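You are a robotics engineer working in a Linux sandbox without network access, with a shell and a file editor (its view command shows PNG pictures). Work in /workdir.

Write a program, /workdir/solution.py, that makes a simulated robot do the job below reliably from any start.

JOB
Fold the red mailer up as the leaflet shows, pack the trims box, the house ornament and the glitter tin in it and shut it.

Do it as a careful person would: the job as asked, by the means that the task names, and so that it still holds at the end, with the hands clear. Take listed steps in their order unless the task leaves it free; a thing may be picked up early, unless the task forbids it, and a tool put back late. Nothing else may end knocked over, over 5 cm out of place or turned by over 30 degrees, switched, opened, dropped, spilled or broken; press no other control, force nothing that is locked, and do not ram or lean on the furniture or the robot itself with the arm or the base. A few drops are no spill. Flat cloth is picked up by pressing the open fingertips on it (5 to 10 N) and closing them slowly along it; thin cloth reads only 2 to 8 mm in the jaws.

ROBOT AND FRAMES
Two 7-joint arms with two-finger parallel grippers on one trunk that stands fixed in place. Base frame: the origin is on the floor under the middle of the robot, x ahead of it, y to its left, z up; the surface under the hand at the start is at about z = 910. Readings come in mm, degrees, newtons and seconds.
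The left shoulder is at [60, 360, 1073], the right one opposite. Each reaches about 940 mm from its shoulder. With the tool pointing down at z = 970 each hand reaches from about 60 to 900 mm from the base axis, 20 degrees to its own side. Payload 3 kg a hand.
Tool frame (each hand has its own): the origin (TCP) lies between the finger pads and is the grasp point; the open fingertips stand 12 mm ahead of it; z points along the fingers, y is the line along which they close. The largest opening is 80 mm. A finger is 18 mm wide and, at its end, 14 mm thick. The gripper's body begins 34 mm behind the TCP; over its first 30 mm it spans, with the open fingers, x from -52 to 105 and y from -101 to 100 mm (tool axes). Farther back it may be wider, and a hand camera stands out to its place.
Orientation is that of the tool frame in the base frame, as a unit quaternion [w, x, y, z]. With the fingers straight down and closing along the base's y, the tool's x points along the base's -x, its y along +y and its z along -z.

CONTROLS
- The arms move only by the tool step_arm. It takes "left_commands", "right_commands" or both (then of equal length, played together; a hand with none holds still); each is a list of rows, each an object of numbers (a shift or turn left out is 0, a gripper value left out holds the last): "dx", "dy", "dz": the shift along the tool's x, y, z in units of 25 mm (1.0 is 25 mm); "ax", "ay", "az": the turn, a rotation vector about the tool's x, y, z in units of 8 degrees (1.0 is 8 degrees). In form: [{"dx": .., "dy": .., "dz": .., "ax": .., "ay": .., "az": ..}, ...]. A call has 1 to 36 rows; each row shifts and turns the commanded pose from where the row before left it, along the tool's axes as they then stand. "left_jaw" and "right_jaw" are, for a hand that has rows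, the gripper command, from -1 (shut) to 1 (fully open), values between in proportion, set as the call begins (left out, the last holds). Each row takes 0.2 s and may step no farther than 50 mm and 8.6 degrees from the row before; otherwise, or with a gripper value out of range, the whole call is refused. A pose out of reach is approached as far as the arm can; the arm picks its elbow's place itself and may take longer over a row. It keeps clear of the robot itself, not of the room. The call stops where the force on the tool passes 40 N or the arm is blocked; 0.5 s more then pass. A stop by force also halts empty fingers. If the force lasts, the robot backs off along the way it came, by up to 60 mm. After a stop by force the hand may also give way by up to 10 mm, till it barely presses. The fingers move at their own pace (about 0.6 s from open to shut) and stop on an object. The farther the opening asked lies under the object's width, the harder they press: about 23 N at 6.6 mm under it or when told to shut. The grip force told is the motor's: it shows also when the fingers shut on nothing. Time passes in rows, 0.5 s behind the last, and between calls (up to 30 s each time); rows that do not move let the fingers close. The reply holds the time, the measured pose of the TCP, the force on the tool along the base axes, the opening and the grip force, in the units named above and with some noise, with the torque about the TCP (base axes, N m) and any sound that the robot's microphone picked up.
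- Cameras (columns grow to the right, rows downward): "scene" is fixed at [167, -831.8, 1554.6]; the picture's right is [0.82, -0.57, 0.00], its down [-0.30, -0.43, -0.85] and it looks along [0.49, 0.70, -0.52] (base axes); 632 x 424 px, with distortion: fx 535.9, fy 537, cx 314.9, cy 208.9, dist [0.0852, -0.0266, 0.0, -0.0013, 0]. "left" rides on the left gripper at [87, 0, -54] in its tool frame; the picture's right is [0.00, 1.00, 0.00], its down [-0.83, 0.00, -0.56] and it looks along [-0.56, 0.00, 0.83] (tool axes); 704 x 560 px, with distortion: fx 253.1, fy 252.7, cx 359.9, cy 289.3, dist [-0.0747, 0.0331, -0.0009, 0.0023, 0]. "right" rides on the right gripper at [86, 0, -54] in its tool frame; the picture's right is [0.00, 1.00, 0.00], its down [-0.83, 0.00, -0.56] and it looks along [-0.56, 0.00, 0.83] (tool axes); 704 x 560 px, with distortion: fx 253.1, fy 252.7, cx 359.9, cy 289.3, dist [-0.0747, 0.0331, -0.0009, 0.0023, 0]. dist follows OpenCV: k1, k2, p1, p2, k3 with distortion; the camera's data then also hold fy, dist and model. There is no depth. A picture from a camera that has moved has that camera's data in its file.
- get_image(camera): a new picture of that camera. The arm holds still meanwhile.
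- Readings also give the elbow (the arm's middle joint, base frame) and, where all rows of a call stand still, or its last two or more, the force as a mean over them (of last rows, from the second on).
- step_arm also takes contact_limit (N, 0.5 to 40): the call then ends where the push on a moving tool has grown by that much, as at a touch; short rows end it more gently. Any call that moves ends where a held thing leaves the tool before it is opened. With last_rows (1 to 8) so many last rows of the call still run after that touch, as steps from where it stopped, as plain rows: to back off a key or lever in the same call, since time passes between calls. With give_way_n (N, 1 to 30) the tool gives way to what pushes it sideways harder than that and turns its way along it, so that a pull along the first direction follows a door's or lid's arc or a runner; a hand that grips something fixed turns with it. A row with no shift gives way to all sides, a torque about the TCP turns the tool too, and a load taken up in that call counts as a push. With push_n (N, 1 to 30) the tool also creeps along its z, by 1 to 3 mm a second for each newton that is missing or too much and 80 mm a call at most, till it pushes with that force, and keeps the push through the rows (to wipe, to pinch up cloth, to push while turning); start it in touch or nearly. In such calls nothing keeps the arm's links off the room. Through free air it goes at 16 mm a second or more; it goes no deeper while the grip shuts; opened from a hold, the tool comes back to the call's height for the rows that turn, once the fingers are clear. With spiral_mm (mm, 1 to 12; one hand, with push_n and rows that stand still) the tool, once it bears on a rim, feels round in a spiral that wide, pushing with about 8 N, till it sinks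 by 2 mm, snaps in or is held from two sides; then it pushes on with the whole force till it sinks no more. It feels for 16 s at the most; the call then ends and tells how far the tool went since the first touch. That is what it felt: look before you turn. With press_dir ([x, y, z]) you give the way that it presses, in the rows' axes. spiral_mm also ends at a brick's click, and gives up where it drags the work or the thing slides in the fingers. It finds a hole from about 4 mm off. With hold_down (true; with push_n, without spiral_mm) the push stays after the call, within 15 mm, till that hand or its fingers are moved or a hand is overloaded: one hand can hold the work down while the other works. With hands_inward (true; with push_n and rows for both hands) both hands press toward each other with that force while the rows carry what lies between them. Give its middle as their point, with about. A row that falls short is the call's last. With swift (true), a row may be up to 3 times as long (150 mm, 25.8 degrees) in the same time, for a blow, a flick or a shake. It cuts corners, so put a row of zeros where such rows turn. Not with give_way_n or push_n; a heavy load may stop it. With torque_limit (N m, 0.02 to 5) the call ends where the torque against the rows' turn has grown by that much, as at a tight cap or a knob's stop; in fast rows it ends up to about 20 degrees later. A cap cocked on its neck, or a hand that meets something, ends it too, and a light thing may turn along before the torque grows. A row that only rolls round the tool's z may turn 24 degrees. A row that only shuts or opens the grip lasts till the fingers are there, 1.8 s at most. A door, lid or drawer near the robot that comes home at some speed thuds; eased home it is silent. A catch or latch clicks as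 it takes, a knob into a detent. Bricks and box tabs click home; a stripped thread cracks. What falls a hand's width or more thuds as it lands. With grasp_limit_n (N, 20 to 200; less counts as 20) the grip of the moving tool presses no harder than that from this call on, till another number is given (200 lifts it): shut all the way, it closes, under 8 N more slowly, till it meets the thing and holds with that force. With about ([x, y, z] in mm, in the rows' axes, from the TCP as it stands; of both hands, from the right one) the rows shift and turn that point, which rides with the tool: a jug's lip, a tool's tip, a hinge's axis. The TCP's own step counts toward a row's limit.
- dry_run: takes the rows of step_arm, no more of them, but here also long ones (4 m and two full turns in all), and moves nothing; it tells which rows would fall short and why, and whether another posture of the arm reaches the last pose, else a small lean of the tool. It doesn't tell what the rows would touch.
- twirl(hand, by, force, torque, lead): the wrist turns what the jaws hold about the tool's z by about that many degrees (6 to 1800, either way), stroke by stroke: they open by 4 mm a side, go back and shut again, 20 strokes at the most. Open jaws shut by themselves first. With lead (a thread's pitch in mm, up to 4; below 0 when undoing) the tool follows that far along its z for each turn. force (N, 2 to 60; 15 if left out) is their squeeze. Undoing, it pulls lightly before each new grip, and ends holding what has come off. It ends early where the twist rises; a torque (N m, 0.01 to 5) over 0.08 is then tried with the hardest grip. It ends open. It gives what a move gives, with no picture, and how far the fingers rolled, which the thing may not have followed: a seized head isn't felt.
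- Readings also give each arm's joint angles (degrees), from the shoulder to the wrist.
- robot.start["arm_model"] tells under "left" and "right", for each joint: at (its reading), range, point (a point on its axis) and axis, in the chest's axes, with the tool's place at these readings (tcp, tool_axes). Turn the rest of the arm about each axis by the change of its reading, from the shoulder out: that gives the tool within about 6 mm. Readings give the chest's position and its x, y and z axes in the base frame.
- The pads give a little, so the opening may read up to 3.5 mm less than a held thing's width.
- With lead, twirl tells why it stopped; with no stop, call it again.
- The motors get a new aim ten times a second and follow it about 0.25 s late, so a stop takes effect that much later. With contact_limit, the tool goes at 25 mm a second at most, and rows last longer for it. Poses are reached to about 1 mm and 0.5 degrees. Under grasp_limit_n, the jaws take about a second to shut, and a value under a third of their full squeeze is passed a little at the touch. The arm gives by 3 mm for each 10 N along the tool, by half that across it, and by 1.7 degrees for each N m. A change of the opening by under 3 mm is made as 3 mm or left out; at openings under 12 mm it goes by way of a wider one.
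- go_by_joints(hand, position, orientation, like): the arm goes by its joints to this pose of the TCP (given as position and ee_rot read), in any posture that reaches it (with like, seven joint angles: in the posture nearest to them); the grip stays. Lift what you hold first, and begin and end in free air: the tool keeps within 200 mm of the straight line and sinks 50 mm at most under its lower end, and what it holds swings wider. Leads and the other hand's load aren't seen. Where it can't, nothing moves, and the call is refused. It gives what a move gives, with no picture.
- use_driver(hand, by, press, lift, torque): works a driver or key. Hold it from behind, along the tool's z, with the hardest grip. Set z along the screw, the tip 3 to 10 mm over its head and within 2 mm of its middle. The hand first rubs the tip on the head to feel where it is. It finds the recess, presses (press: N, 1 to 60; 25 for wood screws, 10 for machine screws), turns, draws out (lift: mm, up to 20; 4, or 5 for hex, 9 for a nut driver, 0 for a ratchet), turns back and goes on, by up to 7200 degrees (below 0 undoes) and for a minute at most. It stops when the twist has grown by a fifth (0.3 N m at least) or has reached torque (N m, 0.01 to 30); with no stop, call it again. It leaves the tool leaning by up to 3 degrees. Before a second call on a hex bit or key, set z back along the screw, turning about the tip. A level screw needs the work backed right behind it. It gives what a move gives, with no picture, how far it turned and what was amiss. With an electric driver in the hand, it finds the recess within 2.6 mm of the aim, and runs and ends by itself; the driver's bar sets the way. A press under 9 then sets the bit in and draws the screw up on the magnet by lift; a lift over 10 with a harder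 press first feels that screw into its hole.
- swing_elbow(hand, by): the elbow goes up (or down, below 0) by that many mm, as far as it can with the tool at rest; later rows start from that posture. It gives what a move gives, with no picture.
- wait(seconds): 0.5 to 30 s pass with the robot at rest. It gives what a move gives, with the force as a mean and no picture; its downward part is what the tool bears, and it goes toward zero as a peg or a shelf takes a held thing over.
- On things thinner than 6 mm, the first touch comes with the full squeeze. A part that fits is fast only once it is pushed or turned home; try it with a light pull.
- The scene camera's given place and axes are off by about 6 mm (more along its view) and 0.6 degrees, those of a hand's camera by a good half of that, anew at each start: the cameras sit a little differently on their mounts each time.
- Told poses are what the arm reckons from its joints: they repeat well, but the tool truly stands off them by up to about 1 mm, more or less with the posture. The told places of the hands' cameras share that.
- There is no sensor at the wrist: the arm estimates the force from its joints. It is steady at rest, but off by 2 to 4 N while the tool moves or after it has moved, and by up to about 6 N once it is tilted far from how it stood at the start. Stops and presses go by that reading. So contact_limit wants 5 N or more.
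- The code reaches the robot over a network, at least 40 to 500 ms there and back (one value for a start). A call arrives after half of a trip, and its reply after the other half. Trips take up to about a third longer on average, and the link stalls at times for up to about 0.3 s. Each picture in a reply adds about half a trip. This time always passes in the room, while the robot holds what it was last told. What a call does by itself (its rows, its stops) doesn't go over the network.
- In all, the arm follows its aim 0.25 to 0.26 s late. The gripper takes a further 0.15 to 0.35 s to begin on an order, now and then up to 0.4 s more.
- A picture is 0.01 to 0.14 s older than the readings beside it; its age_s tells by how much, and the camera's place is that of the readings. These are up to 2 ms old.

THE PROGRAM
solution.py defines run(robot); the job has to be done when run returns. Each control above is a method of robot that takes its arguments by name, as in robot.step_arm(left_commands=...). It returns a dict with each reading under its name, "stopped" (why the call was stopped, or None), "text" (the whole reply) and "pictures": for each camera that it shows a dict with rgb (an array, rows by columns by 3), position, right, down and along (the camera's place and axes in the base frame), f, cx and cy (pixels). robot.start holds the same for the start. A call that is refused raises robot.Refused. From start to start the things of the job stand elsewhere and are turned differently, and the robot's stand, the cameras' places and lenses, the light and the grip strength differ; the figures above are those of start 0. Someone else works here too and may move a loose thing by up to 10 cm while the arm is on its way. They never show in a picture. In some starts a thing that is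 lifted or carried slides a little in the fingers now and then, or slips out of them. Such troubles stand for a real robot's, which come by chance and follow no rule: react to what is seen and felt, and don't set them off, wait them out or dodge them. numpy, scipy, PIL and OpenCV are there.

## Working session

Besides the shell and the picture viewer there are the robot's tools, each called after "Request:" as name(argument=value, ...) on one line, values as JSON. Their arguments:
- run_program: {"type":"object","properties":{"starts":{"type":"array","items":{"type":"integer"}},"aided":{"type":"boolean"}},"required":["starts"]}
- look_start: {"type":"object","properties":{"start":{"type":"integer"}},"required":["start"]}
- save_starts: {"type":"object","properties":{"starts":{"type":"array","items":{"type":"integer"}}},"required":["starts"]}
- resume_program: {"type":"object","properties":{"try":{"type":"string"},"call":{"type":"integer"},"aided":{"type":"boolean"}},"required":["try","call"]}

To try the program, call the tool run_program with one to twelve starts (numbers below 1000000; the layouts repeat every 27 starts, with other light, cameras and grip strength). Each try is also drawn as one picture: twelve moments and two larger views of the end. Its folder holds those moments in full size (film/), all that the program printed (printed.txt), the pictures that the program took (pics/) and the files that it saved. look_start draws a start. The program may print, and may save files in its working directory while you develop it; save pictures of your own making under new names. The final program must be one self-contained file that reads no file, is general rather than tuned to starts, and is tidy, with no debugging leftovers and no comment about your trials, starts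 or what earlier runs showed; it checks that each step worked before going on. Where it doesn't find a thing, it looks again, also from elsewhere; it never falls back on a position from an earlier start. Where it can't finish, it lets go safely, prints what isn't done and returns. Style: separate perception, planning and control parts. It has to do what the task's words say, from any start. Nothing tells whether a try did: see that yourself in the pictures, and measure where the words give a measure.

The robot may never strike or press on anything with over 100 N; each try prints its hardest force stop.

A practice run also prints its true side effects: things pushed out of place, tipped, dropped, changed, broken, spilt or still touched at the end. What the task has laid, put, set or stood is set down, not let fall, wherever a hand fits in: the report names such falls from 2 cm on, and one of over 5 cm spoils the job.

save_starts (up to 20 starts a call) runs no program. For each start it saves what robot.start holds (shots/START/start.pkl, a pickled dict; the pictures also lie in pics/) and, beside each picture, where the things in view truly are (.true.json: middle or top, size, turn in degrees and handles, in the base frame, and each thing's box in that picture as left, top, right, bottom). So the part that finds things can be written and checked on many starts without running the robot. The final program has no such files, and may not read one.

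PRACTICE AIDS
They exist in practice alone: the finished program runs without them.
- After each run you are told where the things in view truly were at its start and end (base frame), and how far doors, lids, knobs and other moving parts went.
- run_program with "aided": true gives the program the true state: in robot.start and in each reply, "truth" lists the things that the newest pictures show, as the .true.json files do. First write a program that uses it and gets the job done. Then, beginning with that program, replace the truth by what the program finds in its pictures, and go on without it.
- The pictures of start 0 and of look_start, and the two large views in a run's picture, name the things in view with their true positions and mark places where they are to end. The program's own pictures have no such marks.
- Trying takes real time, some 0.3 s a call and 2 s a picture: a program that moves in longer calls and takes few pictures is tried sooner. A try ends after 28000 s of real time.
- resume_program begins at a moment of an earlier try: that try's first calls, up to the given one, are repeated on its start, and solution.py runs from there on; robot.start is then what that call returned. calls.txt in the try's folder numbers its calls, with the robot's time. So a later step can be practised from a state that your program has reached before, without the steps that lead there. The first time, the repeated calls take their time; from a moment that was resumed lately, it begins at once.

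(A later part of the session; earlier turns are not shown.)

```bash
cd /workdir && cat src/p6_job.py
```

```text
# =================================================================================================
# The job
# =================================================================================================

OTHER = {"right": "left", "left": "right"}
SURVEY = ((0, 70, -100, 20, 240), (-40, 80, -160, 32, 230), (-40, 170, 115, -20, 250))
SEARCH = (("right", 600, -150), ("right", 720, -50), ("right", 520, -280), ("left", 620, 250))


class Worker:
    """Looks and moves relative to the mailer. A left hand's poses are the right one's, mirrored."""

    def __init__(self, robot):
        self.arms, self.world = Arms(robot), World(910.0)
        self.room = self.work_pose = None
        self.setbacks = 0                        # how often the present step has gone wrong

    def at(self, hand, pose):
        return self.world.mailer @ mirrored(pose, SIDES[hand])

    def go(self, hand, *poses, jaw=None, **options):
        self.arms.move({hand: [self.at(hand, pose) for pose in poses]},
                       None if jaw is None else {hand: jaw}, **options)

    def go_both(self, **paths):
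        self.arms.move({hand: [self.at(hand, pose) for pose in poses] for hand, poses in paths.items()})

    def here(self, hand, measured=False):
        pose = self.arms.pose(hand) if measured else self.arms.aim[hand]
        return mirrored(inverse(self.world.mailer) @ pose, SIDES[hand])

    def approach(self, hand, *poses, jaw):
        """From free air to the first pose, which the hand turns for in the lobby, and on."""
        self.go(hand, make_pose(LOBBY, poses[0]), jaw=jaw)
        self.arms.forget(hand)
        self.go(hand, *poses, settle=True)

    def retire(self, hand, lookout=LOOKOUTS[0]):
        """From free air to the lookout."""
        here = self.here(hand)
        if np.abs(here - lookout).max() > 12:
            far = np.linalg.norm(here[:3, 3] - LOOKOUTS[0][:3, 3]) > 70
            self.go(hand, *[make_pose(LOBBY, here)] * int(far), lookout, lookout)
        self.arms.forget(hand)
        self.arms.take_posture(hand, ELBOW_UP)

    def look(self, moved=None):
        """Brings the hands to their lookouts and measures the mailer, with more views if it isn't as
        expected. moved: crease: the angle it should now have."""
        world, views, moved = self.world, [], moved or {}
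        suspects = sorted(CREASES, key=lambda name: name not in moved) if self.setbacks else moved
        for lookout, cameras in zip(LOOKOUTS, (SIDES, (*SIDES, "scene"))):
            for hand in SIDES:
                self.retire(hand, lookout)
            views += [self.arms.view(camera) for camera in cameras]
            state, share = world.track(views, moved, suspects)
            if share > 0.62 and all(abs(state[name] - moved.get(name, world.state[name])) < 15 for name in CREASES):
                break
        if share < 0.6:
            raise Trouble("the mailer isn't seen as it should be")
        world.accept(state)

    def check_place(self, *hands):
        """Makes sure, just before a touch, that the mailer is still where it was measured."""
        world = self.world
        state, share = world.locate([self.arms.view(hand) for hand in hands], world.state)
        if share > 0.55 and np.linalg.norm(mailer_pose(state)[:3, 3] - world.mailer[:3, 3]) > 6:
            raise Trouble("the mailer has moved")
        if share < 0.35 and not self.setbacks:
            raise Trouble("the mailer isn't seen where it was")

    def shut_on_card(self, hand):
        if not 1.5 < self.arms.set_jaws(hand, 0) < 8:
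            raise Trouble(f"the {hand} hand missed the card")

    def hold_front(self, hand, u, height=34.0, pitch=0.0):
        """Pinches the front wall. Gives the hand's pose."""
        pose = front_pinch(u, self.world.state["front"], height, pitch)
        self.approach(hand, make_pose((u + 20, FRONT_V - 10, 160), pose), raised(pose, 70), jaw=36)
        self.check_place(hand)
        self.go(hand, pose, step=15, settle=True)
        self.shut_on_card(hand)
        return pose

    def let_go(self, hand, opening=30.0, distance=60.0):
        self.arms.set_jaws(hand, opening, rows=3)
        self.go(hand, backed(self.here(hand), distance))
        self.arms.forget(hand)

    def hold_down(self, hand, pose, force=25.0):
        self.arms.press(hand, self.at(hand, pose), force)

    def crease(self, hand, wall, pose_at, tool_point, angles, goal):
        """Presses a wall on through the angles till it is at the goal or resists. Gives the last."""
        for angle in angles:
            self.go(hand, pose_at(angle), pose_at(angle))
            if fold_reached(self.here(hand, True), tool_point, wall) > goal or self.arms.force(hand)[2] > 20:
                break
        return angle

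    def require(self, names, least, most=180):
        for name in names:
            if not least <= self.world.state[name] <= most:
                raise Trouble(f"the {name} stands at {self.world.state[name]:.0f} degrees")


class Layout(Worker):
    """Surveys the counter, moves the things about and lays the blank out at the counter's edge."""

    def overlook(self, station):
        """Both hands look at the flat blank from one of the survey's stations."""
        ahead, aside, azimuth, pitch, distance = station
        x, y, z = np.clip(apply(self.world.mailer, BLANK_MIDDLE), (520, 0, 0), (640, 180, 2000))
        poses = {hand: placed((x + ahead, y - side * aside, z), downward(side * azimuth, pitch), (0, 0, distance))
                 for hand, side in SIDES.items()}
        self.travel(**poses)
        return [self.arms.view(hand) for hand in SIDES]

    def travel(self, **poses):
        """Up, over and down."""
        aim = self.arms.aim
        self.arms.move({hand: [raised(aim[hand], 0.7 * max(pose[2, 3] - aim[hand][2, 3], 0)), pose, pose, pose]
                        for hand, pose in poses.items()}, settle=True)
        for hand in poses:
            self.arms.forget(hand)

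    def stand_by(self, hand):
        self.travel(**{hand: placed((430, 60 - 330 * SIDES[hand], self.world.state["z"] + 280), downward(180))})

    def survey(self):
        world = self.world
        first = [self.arms.view(*pair) for pair in self.arms.robot.start["pictures"].items()]
        world.state, _ = search_blank(first, world.state)
        views = [view for station in SURVEY for view in self.overlook(station)] + [self.arms.view("scene")]
        world.state, _ = search_blank(views, world.state)
        if not world.calibrate(views):
            raise Trouble("the flat blank wasn't found")
        edge = find_counter_edge(views + first, world.state)
        if edge is None:
            raise Trouble("the counter's edge wasn't found")
        for name in world.find_things(views, THINGS):
            views += self.seek(name)
        self.room = Room(carve_heights(views + first, world.state), world.state["z"], edge).without(world.things)
        self.work_pose = choose_work_pose(self.room)

    def seek(self, name):
        """Looks for a thing from above, where it was last and here and there. Gives the views."""
        views, stations = [], list(SEARCH)
        if name in self.world.things:
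            x, y = self.world.things[name][:2, 3]
            stations.insert(0, ("right" if y < 150 else "left", min(x - 30, 700), y))
        for hand, x, y in stations:
            self.stand_by(OTHER[hand])
            self.travel(**{hand: placed((x, y, self.world.state["z"] + 290), downward(180, 10))})
            views.append(self.arms.view(hand))
            if not self.world.find_things(views[-1:], [name]):
                return views
        raise Trouble(f"the {name} wasn't found")

    def look_round(self, name):
        """Looks straight down beside a thing, to see more exactly how much room there is."""
        x, y, z = self.world.things[name][:3, 3]
        hand, views = "right" if y < 150 else "left", []
        self.stand_by(OTHER[hand])
        for ahead, aside in ((-50, -50), (0, 50)):
            self.travel(**{hand: placed((min(x + ahead, 790), y + aside, z + 260), downward(-20 * SIDES[hand], -35))})
            views.append(self.arms.view(hand))
        self.room = self.room.lowered(carve_heights(views, self.world.state))
        if not self.world.track_thing(views, name):
            self.seek(name)

    def look_at_blank(self):
        views = self.overlook(SURVEY[0])
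        state, share = self.world.locate(views, self.world.state)
        if share < 0.7:
            views += self.overlook(SURVEY[1])
            state, share = self.world.locate(views, search_blank(views, state)[0])
        if share < 0.6:
            raise Trouble("the flat blank wasn't found")
        self.world.expect(mailer_pose(state))

    def room_for(self, name, state=None):
        """The room with the mailer and all other things in it."""
        others = {other: pose for other, pose in self.world.things.items() if other != name}
        return self.room.holding(others, state or self.world.state)

    def route(self, name, hand, end, points):
        detours = [apply(self.world.mailer, np.multiply(LOBBY, (side, 1, 1))) for side in (1, -1)]
        return plan_route(self.room_for(name), hand, self.arms.aim[hand], end, points, detours)

    def choose_grasp(self, name, plain):
        """The hand, its grasp in the thing's frame and its way there; None if none has room."""
        pose = self.world.things[name]
        for hand, grasp in plan_grasps(self.room_for(name), name, pose, plain)[:12]:
            self.stand_by(OTHER[hand])
            route = self.route(name, hand, way_down(pose @ grasp)[0], hand_points(GRASP_OPENING))
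            if self.arms.reaches({hand: route + way_down(pose @ grasp)}):
                return hand, grasp, route
        return None

    def come_over(self, hand, name, route, opening):
        """Takes the route to above a thing. Tells whether that is still where it was."""
        before = self.world.things[name]
        self.arms.move({hand: [*route, route[-1]]}, {hand: opening}, settle=True)
        self.arms.forget(hand)
        if not self.world.track_thing([self.arms.view(hand)], name):
            self.seek(name)
            return False
        return displacement(name, before, self.world.things[name]) < 10

    def pick_up(self, name, plain):
        """Takes a thing, with a plain grasp or with any; makes room for that first if need be.
        Gives the hand and its pose in the thing's frame."""
        looked = False
        for _ in range(8):
            choice = self.choose_grasp(name, plain)
            if choice:
                hand, grasp, route = choice
                if self.come_over(hand, name, route, GRASP_OPENING) and self.grip(hand, name, grasp):
                    return hand, grasp
            elif not looked:
                self.look_round(name)
                looked = True
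            elif plain and self.choose_grasp(name, False):
                self.park(name, self.room.reserving([], self.work_pose))
            elif not self.push_free(name):
                self.clear_round(name)
        raise Trouble(f"the {name} could not be taken")

    def grip(self, hand, name, grasp):
        """From above a thing down to it and, with it, up a little. Tells whether it was caught."""
        arms, (above, near, pose) = self.arms, way_down(self.world.things[name] @ grasp)
        arms.move({hand: [near]}, step=20, settle=True)
        arms.move({hand: [pose]}, step=8)
        if 44 < arms.set_jaws(hand, 0, rows=5) < 64:
            arms.move({hand: [raised(pose, 10), near]}, step=15, carrying=True)
            return True
        arms.set_jaws(hand, GRASP_OPENING)
        arms.move({hand: [near, above]}, step=20)
        arms.forget(hand)
        return False

    def push_free(self, name):
        """Pushes a thing that is hemmed in to where it can be taken. Tells whether there is a way."""
        arms = self.arms
        for hand, poses, end in plan_pushes(self.room_for(name), name, self.world.things[name])[:10]:
            self.stand_by(OTHER[hand])
            route = self.route(name, hand, way_down(poses[0])[0], hand_points(0))
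            if arms.reaches({hand: route + poses}):
                arms.move({hand: route}, {hand: 0}, settle=True)
                arms.move({hand: way_down(poses[0])[1:]}, step=10)
                arms.move({hand: poses}, step=5)
                back = end @ inverse(self.world.things[name]) @ poses[0]
                arms.move({hand: way_down(back)[::-1]}, step=15, settle=True)
                arms.forget(hand)
                self.world.things[name] = end
                self.seek(name)
                return True
        return False

    def clear_round(self, name):
        """Takes the nearest loose thing away from one that it hems in."""
        things = self.world.things
        distances = {other: np.linalg.norm(things[other][:3, 3] - things[name][:3, 3]) for other in things
                     if other != name and other not in self.world.packed}
        for other in sorted(distances, key=distances.get):
            if distances[other] < 170 and self.choose_grasp(other, False):
                return self.park(other, self.room.reserving([], self.work_pose, things[name]))
        raise OutOfReach(f"there is no room to take the {name}")

    def carry(self, hand, name, grasp, end):
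        load = apply(inverse(grasp), thing_points(name) - (0, 0, 8))
        route = self.route(name, hand, end, np.vstack([hand_points(50), load]))
        self.arms.move({hand: [*route, end]}, step=25, carrying=True, settle=True)

    def park(self, name, taken):
        """Sets a thing down where it is out of the way and easy to take."""
        hand, grasp = self.pick_up(name, plain=False)
        arms, things = self.arms, self.world.things
        later = self.room_for(name, open_box(self.work_pose))
        spots = plan_parking(self.room_for(name), later, taken, name, things[name], hand, grasp)
        spot = next((spot for spot in spots[:10] if arms.reaches({hand: way_down(spot @ grasp)})), things[name])
        above, near, pose = way_down(spot @ grasp)
        self.carry(hand, name, grasp, near)
        arms.move({hand: [raised(pose, 0.7)] * 2}, step=8, carrying=True)
        arms.set_jaws(hand, GRASP_OPENING)
        arms.forget(hand)
        things[name] = spot
        self.come_over(hand, name, [near, above], GRASP_OPENING)

    def lay_out(self):
        """Clears the way and slides the blank till its front wall stands out over the edge."""
        for name in THINGS if self.setbacks else ():
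            self.seek(name)
        seen = False
        for _ in range(16):
            off = inverse(self.work_pose) @ self.world.mailer
            arrived = abs(off[0, 3]) < 12 and -10 < off[1, 3] < 3 and abs(yaw_of(off)) < 2
            path = [self.world.mailer] if arrived else plan_slide(self.room, self.world.mailer, self.work_pose)
            taken = self.room.reserving(path, self.work_pose)
            gaps = {name: taken.clearance([pose], thing_points(name))[0] for name, pose in self.world.things.items()}
            movers = [name for name in sorted(gaps, key=gaps.get) if gaps[name] < 4 or arrived and self.is_behind(name)]
            if movers:
                self.park(movers[0], taken)
                seen = False
            elif not seen:
                self.look_at_blank()
                seen = True
            elif arrived:
                return
            else:
                self.slide(path)
                seen = False
        raise Trouble("the blank didn't get to the counter's edge")

    def is_behind(self, name):
        """Whether a thing can be taken now, but hardly once the box stands in the arm's way."""
        now, later = (len(plan_grasps(self.room_for(name, state), name, self.world.things[name], False))
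                      for state in (None, open_box(self.room.handy_pose(self.work_pose[1, 3]))))
        return later < min(now, 3) and not self.setbacks

    def slide(self, path):
        """Slides the blank along as much of the path as the hands can with one hold."""
        arms = self.arms

        def cage(poses, gap, height=0.0):
            return {hand: [raised(pose @ notch_pose(*notch, gap), height) for pose in poses]
                    for hand, notch in notches.items()}

        for count, notches in plan_strokes(self.room.holding(self.world.things), path)[:8]:
            above, stroke = cage(path[:1], 5, 60), cage([*path[:count:3], path[count - 1]], 0)
            if arms.reaches({hand: above[hand] + stroke[hand] for hand in SIDES}):
                break
        else:
            raise OutOfReach("the blank can't be slid from where it lies")
        arms.move(cage(path[:1] * 3, 5, 60), dict.fromkeys(SIDES, NOTCH_OPENING), settle=True)
        arms.forget(*SIDES)
        self.check_place(*SIDES)
        try:
            arms.move(cage(path[:1], 5, 5), step=15, settle=True)
            arms.move(cage(path[:1], 5, -0.4), step=2)
            arms.move(cage(path[:1], 0.8, -0.4), step=3)
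            arms.move(cage(path[:count], 0.8, -0.4), step=9)
            self.world.expect(path[count - 1])
            arms.move(cage([path[count - 1]], 2, 6), step=3)
        finally:
            arms.move({hand: [raised(arms.aim[hand], 55)] for hand in SIDES}, step=20)
            arms.forget(*SIDES)
```

```bash
cd /workdir && cat src/p4_room.py && cat t20.py && cat rm.py
```

```text
# =================================================================================================
# Planning: room for the work, for sliding the blank and for moving the things
# =================================================================================================

EDGE_TO_BASE = 93.0                              # leaves the front wall's rim out over the edge
BLANK_MIDDLE = np.array([0, 55.0, 0])
SHOULDERS = {hand: np.array([60, -360 * side, 1073]) for hand, side in SIDES.items()}
WORK_SPACE = (                                   # (u, v, v, z): what the folding needs, from z up
    (242, -58, 58, 0), (176, -78, 78, 0), (148, -124, 205, 0), (86, -124, 290, 0),
    (425, -30, 60, 65), (310, -200, 210, 65), (240, -200, 260, 65))


def hand_points(opening):
    points = np.vstack([wire_points(part, 5) for part in hand_parts(opening)])
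    return points[np.unique(np.round(points / (9, 9, 12)), axis=0, return_index=True)[1]]


def forearm_points(hand, poses):
    """For each tool pose, points under the wrist and the forearm, which bulges toward the other arm."""
    wrists = np.array(poses)[:, :3] @ (0, 0, -WRIST, 1)
    back = (SHOULDERS[hand] - wrists) * (1, 1, 0)
    back /= np.linalg.norm(back, axis=1, keepdims=True)
    inward = np.cross(back, (0, 0, SIDES[hand]))
    return np.stack([wrists + back * along + inward * aside + (0, 0, 0.3 * max(along - 90, 0) - 60)
                     for along in range(50, 211, 40) for aside in range(-50, 126, 35)], 1)


def thing_points(name):
    """Points all over a thing's footprint."""
    return wire_points(np.array([(x, y, 0) for x, y in THINGS[name][::len(THINGS[name]) // 6 + 1]]), 7)


def work_space_points():
    points = [(a, b, z) for u, v0, v1, z in WORK_SPACE for a in sweep(-u, u, 14) for b in sweep(v0, v1, 14)]
    return np.array(points)


class Room:
    """The counter with its front edge and the heights of what stands on it."""

    def __init__(self, heights, z, edge):
        self.z, self.edge = z, edge
        self.heights = np.where(self.inland(MAP.points(z)) > 24, heights, 0)
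        self.distances = np.array([ndimage.distance_transform_edt(self.heights <= level) for level in LEVELS])

    def inland(self, points):
        """How far points lie behind the counter's edge."""
        return points[..., 0] - self.edge[0] - self.edge[1] * points[..., 1]

    def edge_pose(self, y, inland):
        """The pose of a mailer that faces the edge from that far behind it."""
        return flat_pose(self.edge[0] + self.edge[1] * y + inland, y, self.z, -90 - bearing(1, self.edge[1]))

    def handy_pose(self, y):
        """Where along the counter's depth the hands work best on the mailer, once it need not stand out."""
        return self.edge_pose(y, np.clip(560 - self.edge[0], 66, 110))

    def footprint(self, name, pose):
        return MAP.cover([apply(pose, [(x, y, 0) for x, y in THINGS[name]])])

    def without(self, things):
        """The room with the things, and their blurred borders in the map, taken out."""
        heights = self.heights.copy()
        for name, pose in things.items():
            heights[ndimage.distance_transform_edt(~self.footprint(name, pose)) * MAP.cell < 22] = 0
        return Room(heights, self.z, self.edge)

    def holding(self, things, state=None):
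        """The room with the things, and the mailer in that state, put in."""
        heights = self.heights.copy()
        for name, pose in things.items():
            heights = np.maximum(heights, self.footprint(name, pose) * THING_HEIGHT)
        for pose, (*_, outline) in zip(panel_poses(state) if state else [], PANELS.values()):
            points = apply(pose, [(u, v, CARD) for u, v in outline])
            heights = np.maximum(heights, MAP.cover([points]) * (points[:, 2].max() - self.z))
        return Room(heights, self.z, self.edge)

    def lowered(self, heights):
        """The room with nothing higher than in another map."""
        return Room(np.minimum(self.heights, heights), self.z, self.edge)

    def reserving(self, slide, work_pose, *places):
        """An empty room in which all that the blank's slide and the folding need stands high, and
        so do the surroundings of the places."""
        outlines = [outline for pose in slide for outline in blank_outlines(pose)]
        outlines += [apply(place, [(130 * cos(a), 130 * sin(a), 0) for a in range(0, 360, 30)]) for place in places]
        outlines += [apply(work_pose, corners((-u, u), (v0, v1), (0,)))[[0, 1, 3, 2]]
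                     for u, v0, v1, z in WORK_SPACE if z < 30]
        return Room(ndimage.binary_dilation(MAP.cover(outlines), iterations=3) * 500, self.z, self.edge)

    def gaps(self, points):
        """For each point, the level distance to the nearest thing that reaches up to it."""
        level = np.maximum(np.searchsorted(LEVELS, points[..., 2] - self.z) - 1, 0)
        cell = np.clip(np.rint(MAP.index(points)).astype(int), 0, np.array(self.heights.shape) - 1)
        return self.distances[level, cell[..., 0], cell[..., 1]] * MAP.cell

    def clearance(self, poses, points):
        """The least gap round points that ride on each of the poses."""
        poses = np.array(poses)
        return self.gaps(points @ poses[:, :3, :3].transpose(0, 2, 1) + poses[:, None, :3, 3]).min(1)

    def arm_clearance(self, hand, poses, points):
        """The same for poses of a hand, with its forearm."""
        return np.minimum(self.clearance(poses, points), self.gaps(forearm_points(hand, poses)).min(1))


def open_box(pose):
    """The state of the mailer at the pose when it is ready to be packed."""
    folds = {name: 90.0 * (name not in ("lid", "tuck") and "wing" not in name) for name in CREASES}
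    return {**folds, "x": pose[0, 3], "y": pose[1, 3], "z": pose[2, 3], "yaw": yaw_of(pose)}


def strain(hand, pose):
    """How awkward a tool pose is for the arm: 0 if easy, over 1 if likely out of its reach."""
    arm = apply(pose, (0, 0, -WRIST)) - SHOULDERS[hand]
    azimuth = (lean_and_azimuth(pose, hand)[1] - bearing(arm[0], arm[1])) * -SIDES[hand]
    stretch = np.linalg.norm(arm) + 0.2 * max(arm[2] - 80, 0)
    return max(0, (stretch - 700) / 85, (380 - stretch) / 100, (abs(azimuth - 100) - 115) / 40)


def choose_work_pose(room, inland=EDGE_TO_BASE):
    """Where along the counter's edge the folding has the most room."""
    points = work_space_points()

    def cost(y):
        return np.log1p(np.exp(-room.gaps(apply(room.edge_pose(y, inland), points)) / 10).sum()) + abs(y - 70) / 100

    return room.edge_pose(min(range(0, 201, 5), key=cost), inland)


def plan_slide(room, start, goal):
    """The poses through which the flat blank is best slid, on the counter and clear of the rest."""
    rim = np.column_stack([RIMS.points, np.zeros(len(RIMS.points))])[RIMS.cut][::3]
    a, b = apply(start, BLANK_MIDDLE), apply(goal, BLANK_MIDDLE)
    swing = wrap(yaw_of(goal) - yaw_of(start))
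    shares = sweep(0, 1, 1 / max(np.linalg.norm(b - a) / 12, abs(swing) / 3, 3))
    best = (np.inf, None)
    for bulge in itertools.product(range(-90, 91, 15), range(-120, 121, 20), (0,)):
        middles = a + np.outer(shares, b - a) + np.outer(np.minimum(1.5 * sin(180 * shares), 1), bulge)
        poses = [flat_pose(*middle, yaw_of(start) + swing * share) @ shift(*-BLANK_MIDDLE)
                 for middle, share in zip(middles, shares)]
        cost = (np.maximum(20 - room.clearance(poses, rim), 0) ** 2).mean() + np.linalg.norm(bulge) / 8
        cost += (np.maximum(85 - room.inland(middles), 0) ** 2 + np.maximum(middles[:, 0] - 640, 0) ** 2 / 60).mean()
        best = min(best, (cost, poses), key=lambda pair: pair[0])
    return best[1]


NOTCHES = (((144.3, -55.4), (1, -1)), ((144.3, 55.4), (1, 1)), ((82.3, 220.9), (1, 1)))
NOTCH_OPENING = 30.0


def notch_pose(notch, side, azimuth, lean, gap):
    """One finger in an inner corner of the blank, that far from both rims and leaning over the card.
    The other rests on the card and so keeps it just off the counter, on which it would stick."""
    corner, out = np.array(NOTCHES[notch]) * (side, 1)
    along_x, along_y = np.sign(out @ downward(azimuth)[:2, :2])
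    axes = downward(azimuth, -lean * along_x, 2.7 * along_y)
    return placed((*(corner + out * gap), CARD - 1.4), axes,
                  (-along_x * HALF_FINGER, along_y * NOTCH_OPENING / 2, TIP))


def plan_strokes(room, path):
    """Ways to begin a slide with the blank caged between two fingers in opposite notches, the best
    first: (how many poses of the path it gets through, hand: (notch, side, azimuth, lean))."""
    points = hand_points(NOTCH_OPENING)
    options = {hand: [] for hand in SIDES}
    for hand, *hold in itertools.product(SIDES, range(3), (1, -1), range(0, 360, 90), (0, 20)):
        poses = np.array(path) @ notch_pose(*hold, 0)
        cost = np.maximum([max(strain(hand, pose), strain(hand, raised(pose, 50))) for pose in poses],
                          1.2 - room.clearance(poses, points) / 25)
        wrists = poses[:, 1] @ (0, 0, -WRIST / 2, 1)
        options[hand].append((hold, np.maximum.accumulate(cost), wrists))
    ways = []
    for (left, left_cost, left_y), (right, right_cost, right_y) in itertools.product(options["left"], options["right"]):
        if left[1] != right[1] and (left[0] == 0) != (right[0] == 0):
            crossing = np.maximum.accumulate(1 - (left_y - right_y - 60) / 120)
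            cost = np.max([left_cost, right_cost, crossing], 0)
            count = np.count_nonzero(cost < 1)
            if count > 2:
                facing = sum(abs(wrap(yaw_of(path[count // 2]) + hold[2] - 180)) for hold in (left, right))
                merit = count / len(path) + 0.5 * (count == len(path)) - 0.3 * cost[count - 1] - facing / 2000
                merit -= 0.03 * (left[0] + right[0]) + (left[3] + right[3]) / 130
                ways.append((merit, count, {"left": left, "right": right}))
    return [way[1:] for way in sorted(ways, key=lambda way: -way[0])]


GRASP_OPENING = 70.0


def plain_grasp(name, azimuth):
    """The grasp, in the thing's frame, with which it can be put into the box."""
    return placed((0, -5 * (name == "house ornament"), 5), downward(azimuth, 7 if SLOTS[name] else 3), (0, 0, TIP))


def grasp_choices(name, plain):
    """(cost, grasp in the thing's frame) of the plain grasps, or of all."""
    round_thing = name == "glitter tin"
    for end in range(0, 360, 15) if round_thing else (-90, 90):
        yield 0.0, plain_grasp(name, end)
        skews = (0,) if round_thing else (0, -12, 12, -24, 24)
        for skew, pitch, roll in [] if plain else itertools.product(skews, (0, -15, 20, 35), (0, -8, 8)):
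            height = 2 + HALF_FINGER * abs(sin(pitch)) + (GRASP_OPENING / 2 + FINGER) * abs(sin(roll))
            point = (0, -5 * (name == "house ornament"), height)
            yield (0.1 + abs(skew) / 40 + abs(pitch) / 120 + abs(roll) / 14,
                   placed(point, downward(end + skew, pitch, roll), (0, 0, TIP)))


def way_down(pose):
    """The poses through which the hand comes down to a grasp or a release."""
    return [raised(backed(pose, 50), 45), raised(backed(pose, 20), 12), pose]


def awkwardness(room, hand, pose, points):
    """The cost of working in a pose, from its strain and its clearance; over 3 it is no option."""
    poses = way_down(pose)
    worst, gap = max(strain(hand, each) for each in poses), room.arm_clearance(hand, poses, points).min()
    return np.inf if worst > 1.15 or gap < 5 else worst ** 2 + max(30 - gap, 0) ** 2 / 350


def plan_grasps(room, name, pose, plain):
    """(hand, grasp in the thing's frame) of the grasps that have room, the best first."""
    points = hand_points(GRASP_OPENING)
    ways = [(cost + awkwardness(room, hand, pose @ grasp, points) + abs(wrap(yaw_of(pose @ grasp) - 180)) / 600
             + 0.3 * (hand == "left"), hand, grasp) for cost, grasp in grasp_choices(name, plain)
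            for hand, side in SIDES.items() if side * (pose[1, 3] - 120) < 100]
    return [way[1:] for way in sorted(ways, key=lambda way: way[0]) if way[0] < 3]


def plan_pushes(room, name, pose):
    """Pushes with the shut fingers, straight or round a bend, after which the thing can be taken, the
    best first: (hand, its poses, the thing's last pose)."""
    hand, points, foot = "right" if pose[1, 3] < 150 else "left", hand_points(0), thing_points(name)
    tips = points[points[:, 2] > -8]
    ways = []
    for heading, distance, bend in itertools.product(range(0, 360, 90), (35, 60, 90, 130, 170), (0, 0.3, -0.3, 0.6, -0.6)):
        ahead, swing = turn("z", heading)[:3, 0], bend * distance / 8
        step = turn("z", swing / 2) @ shift(*ahead * distance / 8) @ turn("z", swing / 2)
        passed = np.array([pose @ np.linalg.matrix_power(step, k) for k in range(9)])
        gaps = room.clearance(passed, foot)
        if gaps[1:].min() < min(gaps[0], 8) or gaps[-1] < 8 or room.inland(passed[:, :3, 3])[-1] < 70:
            continue
        if bend and name == "glitter tin" or not plan_grasps(room, name, passed[-1], False):
            continue
        for azimuth, lean, lean_to in itertools.product(range(0, 360, 90), (0, 15, 30, 42), range(0, 360, 90)):
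            axes = turn("z", lean_to) @ turn("y", lean) @ downward(azimuth - lean_to)
            fingers = apply(axes, tips - (0, 0, TIP))
            behind = (foot @ ahead).min() - (fingers @ ahead).max()
            touch = placed(ahead * behind + (0, 0, 4 - fingers[:, 2].min()), axes, (0, 0, TIP))
            poses = [pose @ shift(*-6 * ahead) @ touch, *passed @ touch]
            if apply(touch, points)[:, 2].min() > 3 and room.arm_clearance(hand, poses, points).min() >= 5:
                cost = sum(awkwardness(room, hand, each, points) for each in (poses[0], poses[-1]))
                cost += distance / 150 + abs(bend) + lean / 100 + abs(sin(azimuth - heading)) * (0.3 + 2 * abs(bend))
                ways.append((cost, hand, poses, passed[-1]))
    return [way[1:] for way in sorted(ways, key=lambda way: way[0]) if way[0] < 8]


def plan_parking(room, later, taken, name, pose, hand, grasp):
    """Poses to set a thing down in, the best first. room: as it is now; later: as it will be when
    the thing is fetched; taken: a Room in which the places that have to stay free stand high."""
    points, foot = hand_points(GRASP_OPENING), thing_points(name)
    spots = [room.edge_pose(y, inland) @ turn("z", yaw) for inland in range(60, 420, 20)
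             for y in range(-420, 560, 20) for yaw in range(0, 360, 45)]
    gaps = np.minimum(taken.clearance(spots, foot), room.clearance(spots, foot) - 8)
    ways = []
    for spot, gap in zip(spots, gaps):
        if gap > 8 and abs(wrap(yaw_of(spot @ grasp) - yaw_of(pose @ grasp))) < 120 and strain(hand, spot @ grasp) < 1:
            cost = awkwardness(room, hand, spot @ grasp, points)
            if cost < 3:
                cost += min(awkwardness(later, hand, spot @ plain_grasp(name, end), points) for end in (-90, 90))
                ways.append((cost + max(30 - gap, 0) / 25 + np.linalg.norm(spot[:2, 3] - pose[:2, 3]) / 400, spot))
    return [spot for cost, spot in sorted(ways, key=lambda way: way[0]) if cost < 5]


def plan_route(room, hand, start, end, points, detours=()):
    """A low way for the hand from start to end: up as far as it takes, and round by a detour."""
    best = (np.inf, [end])
    for lift, detour in itertools.product((0, 35, 70, 110, 160, 220), (None, *detours)):
        height = min(start[2, 3], end[2, 3]) + lift
        marks = [start, end] if detour is None else [start, make_pose(detour, start), make_pose(detour, end), end]
        marks = [raised(mark, max(height - mark[2, 3], 0)) for mark in marks] + [end]
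        poses = [pose for a, b in zip([start, *marks], marks) for pose in between(a, b, hand, 25, 12)]
        cost = np.maximum(22 - room.arm_clearance(hand, poses, points), 0) ** 2 / 40
        cost = cost.sum() + 20 * max(0, max(strain(hand, mark) for mark in marks) - 0.9)
        best = min(best, (cost + lift / 100 + (detour is not None), marks), key=lambda pair: pair[0])
    return best[1]
import sys,rm,time
from main import *
j=rm.load('100_start13',8)
n='trims box'; P=j.world.things[n]=flat_pose(809,-215,910,-9)
j.world.things.pop('glitter tin'); room=j.room_for(n); foot=thing_points(n)
for distance,bend in itertools.product((90,130,170),(0,.3,.6)):
    ahead, swing = turn("z", 90)[:3, 0], bend * distance / 8
    step = turn("z", swing / 2) @ shift(*ahead * distance / 8) @ turn("z", swing / 2)
    passed = np.array([P @ np.linalg.matrix_power(step, k) for k in range(9)])
    print(distance,bend,passed[-1][:2,3],room.clearance(passed,foot),len(plan_grasps(room,n,passed[-1],False)))
points=hand_points(0); tips = points[points[:, 2] > -8]; R=[]
for azimuth, lean, lean_to in itertools.product(range(0, 360, 90), (0, 15, 30, 42), range(0, 360, 90)):
    axes = turn("z", lean_to) @ turn("y", lean) @ downward(azimuth - lean_to)
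    fingers = apply(axes, tips - (0, 0, TIP))
    behind = (foot @ ahead).min() - (fingers @ ahead).max()
    touch = placed(ahead * behind + (0, 0, 4 - fingers[:, 2].min()), axes, (0, 0, TIP))
    poses = [P @ shift(*-6 * ahead) @ touch, *passed @ touch]
    R.append((azimuth,lean,lean_to,int(apply(touch, points)[:, 2].min()),room.arm_clearance('right', poses, points),round(strain('right',poses[0]),1),round(strain('right',poses[-1]),1)))
for r in sorted(R,key=lambda r:-r[4][:4].min())[:8]: print(r)
i=np.rint(MAP.index(np.array([[x,-215,910.] for x in range(820,900,8)]))).astype(int); print(room.heights[i[:,0],i[:,1]])
i=np.rint(MAP.index(np.array([[x,-260,910.] for x in range(700,900,8)]))).astype(int); print(room.heights[i[:,0],i[:,1]])
import pickle
print([t for t in pickle.load(open('runs/100_start13/survey.pkl','rb'))[1] if 'leaflet' in t['name']][:2])
"""rm.load(run,i) -> job ; rm.draw(job) -> map picture"""
import pickle,cv2
from main import *
np.set_printoptions(precision=1,suppress=True,linewidth=200)
def load(run,i):
    J=Job.__new__(Job); d=pickle.load(open(f'runs/{run}/job{i}.pkl','rb')); J.__dict__.update(d); return J
def draw(room,things={},state=None,pts=()):
    h=room.holding(things,state).heights; im=cv2.applyColorMap(np.uint8(np.clip(h*0.85+(h>0)*25,0,255)),cv2.COLORMAP_JET)[...,::-1].copy(); im[h==0]=0
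    for n,P in things.items(): im[room.footprint(n,P)]=255
    for p in pts:
        i=np.rint(MAP.index(p)).astype(int).clip(0,np.array(h.shape)-1); im[i[...,0],i[...,1]]=(255,0,255)
    return cv2.resize(im[::-1,::-1],None,fx=2,fy=2,interpolation=cv2.INTER_NEAREST)
```

```bash
cd /workdir && cat src/p7_fold.py src/p8_run.py
```

```text
class Job(Layout):
    """The leaflet's steps and the packing. Each begins and ends with the hands at their lookouts."""

    TRIES = 5

    def begin(self):
        """Looks again after a setback, and brings the mailer back to where the hands work best."""
        if self.setbacks:
            self.look()
        off = inverse(self.work_pose) @ self.world.mailer
        if np.linalg.norm(off[:2, 3]) > 15 or abs(yaw_of(off)) > 9:
            hand = "right" if self.world.state["y"] < 130 else "left"
            pose = self.hold_front(hand, 30, 44)
            self.arms.move({hand: [self.work_pose @ mirrored(pose, SIDES[hand])]}, step=10)
            self.world.expect(self.work_pose)
            self.let_go(hand)
            self.look()

    def raise_front_wall(self):
        self.look()
        if self.world.state["front"] < 20 and self.setbacks:
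            self.lay_out()
            self.look()
        if self.world.state["front"] < 78:
            self.lift_front_wall(0 if self.world.state["front"] < 60 else 40)
        self.require(["front"], 78, 95)
        self.work_pose = self.room.handy_pose(self.work_pose[1, 3])

    def lift_front_wall(self, first):
        """Lifts the wall, from that angle on, and creases it well past upright."""
        start = shift(y=-30) @ front_lift(first, 5)
        self.arms.take_posture("right", ELBOW_OUT)
        self.approach("left", raised(BASE_HOLD, 70), jaw=OPEN)
        self.approach("right", raised(start, 100), start, jaw=OPEN)
        self.check_place("left")
        self.hold_down("left", BASE_HOLD)
        self.go("right", front_lift(first, 5), step=8)
        self.go("right", *[front_lift(a) for a in (*range(0, 30, 3), *range(30, 141, 5)) if a >= first])
        angle = self.crease("right", "front", front_lift, FRONT_FINGER, range(146, 176, 3), 148)
        self.go("right", *[front_lift(a, 3) for a in range(angle - 5, 70, -5)])
        self.arms.forget("right")
        self.go("right", shift(60, 0, 80) @ self.here("right"))
        self.arms.ease_off("left", 80)
        self.look({"front": 84, "right front ear": -5, "left front ear": -5})

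    def raise_back_wall(self):
        self.begin()
        if self.world.state["back"] < 76:
            self.crease_back_wall(self.world.state["back"])
        self.require(["back"], 76, 95)

    def crease_back_wall(self, angle):
        """Raises the wall from that angle, by the lid, and creases it well past upright."""
        if angle < 40:
            self.lift_by_wing(max(angle, 0))
            self.hold_down("right", MIDDLE_HOLD)
            self.go("left", *[folded(("back", a)) @ wing_pinch(10) for a in (*range(58, 77, 3), *range(73, 54, -3))])
            self.arms.ease_off("right", 90)
            self.go("right", raised(FLAP_HOLD, 70), raised(FLAP_HOLD, 50))
            self.arms.forget("right")
            angle = 55
        else:
            self.approach("right", raised(FLAP_HOLD, 70), jaw=60)
            self.approach("left", shift(x=70) @ lid_lever(angle - 6), lid_lever(angle - 6), jaw=OPEN)
        self.hold_down("right", FLAP_HOLD)
        self.go("left", lid_lever(angle), jaw=OPEN, step=12)
        self.go("left", *map(lid_lever, sweep(angle + 3, 143, 4)))
        self.arms.ease_off("right", 120)
        way = [shift(110, 0, 65) @ back_press(125), raised(back_press(125), 30)]
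        self.go("right", *way, back_press(122), jaw=0, settle=True)
        self.go("right", *map(back_press, range(126, 151, 3)))
        angle = self.crease("right", "back", back_press, FRONT_PAD, sweep(153, 168, 2.5), 148.5)
        self.go("right", *map(back_press, np.arange(angle - 4, 122, -4)), *way[::-1], shift(90, 0, 35) @ way[0])
        self.arms.forget("right")
        self.go("left", *map(lid_lever, range(140, 73, -6)))
        self.go("left", shift(x=70) @ self.here("left"), settle=True)
        self.look({"back": 83, "lid": 0, "right back ear": -8, "left back ear": -8})

    def lift_by_wing(self, back):
        """Rolls the blank up by its front wall so that the left hand can pinch a wing, and lays it
        down again with the lid raised. back: the back wall's angle so far."""
        def wing(roll, pitch, fold, *pinch):
            return tipped(roll, -END_U, pitch) @ folded(("back", max(fold, back))) @ wing_pinch(*pinch)

        def over_base(pitch):
            return shift(*apply(tipped(0, 1, pitch), (30, -3, CARD)) - (30, -3, CARD)) @ MIDDLE_HOLD

        catch, shares = wing(26, -11, 0, 0, -47, -10, 165), sweep(0, 1, 1 / 15)[1:]
        self.approach("left", backed(catch, 70), jaw=OPEN)
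        grip = self.hold_front("right", 30)
        self.go("right", *[tipped(26 * k, END_U, 5 * k) @ grip for k in sweep(0.1, 1, 0.1)])
        self.go("left", catch, step=10)
        self.go_both(right=[tipped(26 - 26 * k, END_U, 5 + 5 * k) @ grip for k in shares],
                     left=[wing(26 - 26 * k, 43 * k - 11, 10 * k, 10 * k, 47 * k - 47, 15 * k - 10, 165 + 18 * k)
                           for k in shares])
        self.shut_on_card("left")
        self.let_go("right", 50, 70)
        self.go("right", raised(over_base(32), 60), raised(over_base(32), 2), jaw=60)
        self.go_both(right=[raised(over_base(32 - 32 * k), 1) for k in shares],
                     left=[wing(0, 32 - 32 * k, 10 + 46 * k, 10) for k in shares])

    def fold_ears(self, hand):
        self.begin()
        state, ears = self.world.state, {f"{hand} back ear": self.fold_back_ear, f"{hand} front ear": self.fold_front_ear}
        open_ears = [ear for ear in ears if state[ear] < 58]
        if open_ears:
            self.hold_front(OTHER[hand], 72, 54, 29)
            for ear in open_ears:
                ears[ear](hand, state[PANELS[ear][0]])
            self.let_go(OTHER[hand])
            self.look({**dict.fromkeys(open_ears, 70), "back": state["back"] - 2})
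        self.require(ears, 58, 100)

    def fold_back_ear(self, hand, wall):
        def beside(skew, out, off):
            way = folded(("back", wall), ("back ear", 32))[:3, :3] @ (out, 0, off)
            return shift(*way) @ back_ear_pinch(32, wall, skew)

        self.approach(hand, raised(beside(25, 65, 8), 50), beside(25, 50, 8), jaw=OPEN)
        self.go(hand, beside(25, 17, 8), beside(25, 15, -6), beside(38, 0, -6), step=10)
        self.go(hand, back_ear_pinch(32, wall), jaw=0)
        self.shut_on_card(hand)
        self.go(hand, *[back_ear_pinch(a, np.interp(a, (32, 50), (wall, 80))) for a in sweep(38, 90, 6)])
        self.go(hand, *[shift(x=-4) @ back_ear_pinch(90, 80)] * 3, jaw=14)
        pushing = back_ear_pinch(90, 80, 27)
        self.go(hand, shift(x=-8) @ pushing, shift(x=-36) @ pushing, step=5)
        way_out = ((-28, -9, 0), (-14, -15, 1), (4, -17, 2), (14, -17, 4), (14, -30, 50))
        self.go(hand, *[shift(*offset) @ pushing for offset in way_out], step=8)
        self.arms.forget(hand)

    def fold_front_ear(self, hand, wall):
        start, end = front_ear_pinch(22, wall), front_ear_pinch(122, wall)
        self.go(hand, shift(x=45) @ backed(start, 90), backed(start, 70), jaw=60, settle=True)
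        self.go(hand, start, step=15)
        self.arms.set_jaws(hand, 5.5)
        self.go(hand, *[front_ear_pinch(a, wall) for a in sweep(27, 122, 5.3)])
        self.go(hand, *[end @ shift(y=7)] * 2, jaw=14)
        self.go(hand, *[end @ shift(y=10)] * 2)
        self.go(hand, *[front_ear_pinch(a, wall) for a in sweep(122, 76, 6.6)])
        self.let_go(hand, 24)
        self.go(hand, shift(60, 0, 40) @ self.here(hand))

    def roll_side(self, hand):
        if not self.setbacks:
            self.arms.clicks = 0
        self.begin()
        if f"{hand} inner" in self.world.locked:
            return
        if self.world.state[f"{hand} outer"] > 80:
            self.approach(hand, raised(side_pinch(28, 46), 80), side_pinch(28, 46), jaw=34)
            self.lock_side(hand)
        elif hand == "right":
            self.roll_first_side()
        else:
            self.roll_second_side()
        self.look()

    def roll_first_side(self):
        """The right side, with both walls held upright so that their ears let the top down."""
        grip = self.hold_front("left", 45)
        self.raise_side("right", grip, END_U)
        self.go("left", folded(("front", 90 - self.world.state["front"])) @ grip, step=3)
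        self.go("right", *map(side_roll, range(68, 153, 4)))
        self.let_go("left", 20)
        self.go("left", shift(40, 0, 170) @ self.here("left"), shift(30, -40, 70) @ lid_prop(90), jaw=0)
        self.go("left", raised(lid_prop(63), 50), lid_prop(63))
        slack = self.arms.force("left")
        self.go("left", lid_prop(91), step=10)
        if np.linalg.norm(self.arms.force("left") - slack) > 8:      # the back ear is caught on the top's end
            self.go("right", *map(side_roll, (*range(148, 131, -4), *range(132, 153, 4))))
        self.roll_inner_wall("right")
        self.lock_side("right")
        self.go("left", lid_prop(86), raised(lid_prop(86), 55), shift(120, -100, 55) @ lid_prop(86))

    def roll_second_side(self):
        """The left side, whose ears are pressed in further first, now that the walls are stiff."""
        grip = self.hold_front("right", 58)
        for wall in ("back", "front"):
            near = shift(x=18) @ ear_press(wall, 70)
            clear = shift(25, -15 * (wall == "back"), 45) @ near
            if wall == "back":
                self.approach("left", clear, jaw=OPEN)
            self.go("left", clear, near, settle=True)
            self.go("left", *[ear_press(wall, a) for a in (*range(62, 163, 5), *range(155, 60, -8))], near, clear)
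            self.arms.forget("left")
        self.raise_side("left", grip, 100)
        self.go("left", *map(side_roll, range(68, 153, 4)))
        self.let_go("right", 20)
        self.go("right", shift(120, 0, 40) @ self.here("right"))
        self.roll_inner_wall("left")
        self.lock_side("left")

    def raise_side(self, hand, grip, pivot):
        """Rolls the mailer up for a finger to get under the side flap, which stays on the finger as
        the mailer is laid down again."""
        roll, shares = bearing(np.sqrt((pivot + 220) ** 2 - 140 ** 2), 140), sweep(0, 1, 1 / 15)[1:]
        under = side_catch(roll, -pivot, 0, 30)
        self.go(hand, make_pose(LOBBY, under), jaw=ROLL_OPENING)
        self.go(hand, shift(36, 0, 35) @ under, settle=True)
        self.go(OTHER[hand], *[tipped(roll * k, pivot) @ grip for k in sweep(0.1, 1, 0.1)])
        self.go(hand, under, step=15)
        self.go_both(**{OTHER[hand]: [tipped(roll - roll * k, pivot) @ grip for k in shares],
                        hand: [side_catch(roll - roll * k, -pivot, 65 * k * (0.7 + 0.3 * k), 30 - 30 * k)
                               for k in shares]})

    def roll_inner_wall(self, hand):
        self.go(hand, *map(side_roll, range(156, 237, 4)))
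        for opening in (38, 28):
            self.go(hand, *[side_pinch(opening, 49, 18)] * 3, jaw=opening)
        self.go(hand, *[side_pinch(14, 46)] * 3, jaw=18)

    def lock_side(self, hand):
        """Pinches the inner wall to the outer one, time and again, and presses its tabs into the slots."""
        arms = self.arms
        for pinches in range(24):
            self.go(hand, *[side_pinch(11, 46)] * 4, jaw=0)
            if arms.opening(hand) < 9.7 + 0.03 * pinches:
                self.go(hand, *[side_pinch(11, 42)] * 2, jaw=14)
                arms.set_jaws(hand, 8.6)
                self.press_wall(hand, 31, lambda: arms.clicks)
            if arms.clicks:
                break
            arms.set_jaws(hand, arms.opening(hand) + 5, rows=2)
        arms.forget(hand)
        self.go(hand, *[side_pinch(11, 42)] * 2, jaw=16)
        self.press_wall(hand, 30, lambda: arms.force(hand)[2] > 24)
        self.let_go(hand)
        if not arms.clicks:
            raise Trouble(f"the {hand} wall's tabs didn't click home")
        self.world.state.update(rolled_side(hand), front=88, back=89)
        self.world.locked.update(rolled_side(hand))

    def press_wall(self, hand, force, enough):
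        """Presses on the side wall's top with the palm, with up to that force, till it is enough."""
        z = 34.0
        for _ in range(7):
            self.go(hand, *[side_pinch(11, z)] * 3)
            if enough():
                break
            z -= np.clip((force - self.arms.force(hand)[2]) / 2, -2, 6)
        self.go(hand, *[side_pinch(11, 41)] * 3)

    def pack(self, name):
        arms, world, side = self.arms, self.world, SLOTS[name]
        if self.setbacks:
            self.seek(name)
        self.begin()
        if self.is_packed(name):
            return
        hand, grasp = self.pick_up(name, plain=True)
        facing = turn("z", -90 - yaw_of(grasp))
        end = world.mailer @ slot_pose(name) @ facing @ grasp
        inward = -side * world.mailer[:3, 0]

        def over(height, way):
            return shift(*inward * way) @ raised(end, height)

        self.carry(hand, name, grasp, over(84, 12))
        self.check_place(*SIDES)
        arms.move({hand: [over(12, 8), over(2, 0), end]}, step=12, carrying=True)
        width = arms.opening(hand)
        arms.move({hand: [end] * 4}, {hand: width + 7})
        world.things[name] = world.mailer @ shift(55.5 * side, 3, CARD) @ facing
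        arms.forget(hand)
        if side:                                 # the inner finger nudges it out, to make room for the third
            arms.move({hand: [end, end, over(0, -1.5), over(0, -3), over(0, -3)]}, {hand: width - 1})
            arms.move({hand: [over(0, 1.5)] * 2}, {hand: width + 5})
        arms.move({hand: [over(25, 6), over(90, 12), over(90, 12)]}, step=15)
        arms.forget(hand)
        if not world.track_thing([arms.view(hand)], name) or not self.is_packed(name):
            raise Trouble(f"the {name} isn't seen in the box")
        world.packed[name] = inverse(world.mailer) @ world.things[name]
        self.look()

    def is_packed(self, name):
        u, v, _ = apply(inverse(self.world.mailer), self.world.things[name][:3, 3])
        return abs(u) < OUTER_U - 20 and abs(v) < BACK_V - 15

    def fold_wings(self):
        self.work_pose = self.room.handy_pose(min(self.work_pose[1, 3], 100))
        self.begin()
        for hand in ("left", "right"):
            if self.world.state[f"{hand} wing"] < 86:
                self.fold_wing(hand)
        self.require(["left wing", "right wing"], 86, 105)

    def fold_wing(self, hand):
        self.hold_front(OTHER[hand], 42, 52)
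        start = shift(y=12) @ wing_press(0)
        self.approach(hand, shift(50, -50, 60) @ start, shift(45, 0, 20) @ start, start, jaw=OPEN)
        self.go(hand, *map(wing_press, (*range(0, 100, 6), *range(102, 175, 4), *range(168, 70, -8))),
                shift(30, -20, 20) @ wing_press(72))
        self.arms.forget(hand)
        self.let_go(OTHER[hand], distance=110)
        self.look({f"{hand} wing": 91})

    def fold_tuck(self):
        self.begin()
        state = self.world.state
        if state["tuck"] < 42:
            self.crease_tuck(state["lid"], state["tuck"])
        self.require(["tuck"], 42)

    def hold_left_wall(self):
        self.approach("left", shift(90, 0, 90) @ TOP_HOLD, raised(TOP_HOLD, 20), jaw=70)
        self.check_place("left")
        self.hold_down("left", TOP_HOLD, 18)

    def leave_left_wall(self):
        self.arms.ease_off("left", 8)
        self.go("left", shift(70, 0, 30) @ self.here("left"))
        self.arms.forget("left")

    def crease_tuck(self, lid, angle):
        """Pinches the tuck flap, which stands at that angle, and folds it with the lid drawn back."""
        start, first = tuck_pinch(lid, angle), max(angle, 15 - lid)
        self.approach("right", shift(30, -40, 10) @ backed(start, 50), backed(start, 50), jaw=50)
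        self.hold_left_wall()
        self.go("right", start, step=15)
        self.go("right", *[tuck_pinch(lid, first)] * 3, jaw=0)
        self.shut_on_card("right")
        self.go("right", *[tuck_pinch(lid - (lid + 11) * k, first + (102 - first) * k) for k in sweep(0, 1, 1 / 17)])
        rest = max(lid - 40, 0)
        self.go("right", *[tuck_pinch(rest - (rest + 11) * k, 54 + 48 * k) for k in sweep(7 / 8, 0, 1 / 8)])
        self.let_go("right", 30, 45)
        self.leave_left_wall()
        self.look({"lid": rest, "tuck": 50})

    def shut_lid(self):
        if self.setbacks:
            self.fold_tuck()
        lid, tuck = self.world.state["lid"], self.world.state["tuck"]
        if lid < 87:
            inside = lid > 58 and tuck > 90
            stroke = list(map(lid_press, sweep(lid - 4, 93, 0.9))) if inside else closing_stroke(lid, tuck)
            self.approach("right", shift(40, -70, 35) @ stroke[0], raised(stroke[0], 25), jaw=STRADDLE)
            self.hold_left_wall()
            self.go("right", *stroke, *stroke[-1:] * 10, step=10)
            self.go("right", raised(stroke[-1], 90), step=10)
            self.arms.forget("right")
            self.leave_left_wall()
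            self.look({"lid": 91, "tuck": 88})
        self.require(["lid"], 87)

    def steps(self):
        return [("find the mailer and the things", self.survey),
                ("lay the blank out", self.lay_out),
                ("raise the front wall", self.raise_front_wall),
                ("raise the back wall", self.raise_back_wall),
                *[(f"fold the {hand} ears in", partial(self.fold_ears, hand)) for hand in ("left", "right")],
                *[(f"roll the {hand} wall in", partial(self.roll_side, hand)) for hand in ("right", "left")],
                *[(f"pack the {name}", partial(self.pack, name)) for name in SLOTS],
                ("fold the lid's wings", self.fold_wings),
                ("fold the tuck flap", self.fold_tuck),
                ("shut the lid", self.shut_lid)]

    def attempt(self, name, step):
        """Does a step. After a trouble the hands go back to free air and the step begins anew, with
        a new look. Tells whether it got done."""
        for self.setbacks in range(self.TRIES):
            try:
                step()
                return True
            except Trouble as trouble:
                print(f"Trying to {name}: {trouble}.")
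                self.arms.go_back()
        return False


def run(robot):
    job = Job(robot)
    steps = job.steps()
    for index, (name, step) in enumerate(steps):
        if not job.attempt(name, step):
            print("Not done:", "; ".join(name for name, _ in steps[index:]))
            return
    print("The mailer is folded, packed and shut.")
```

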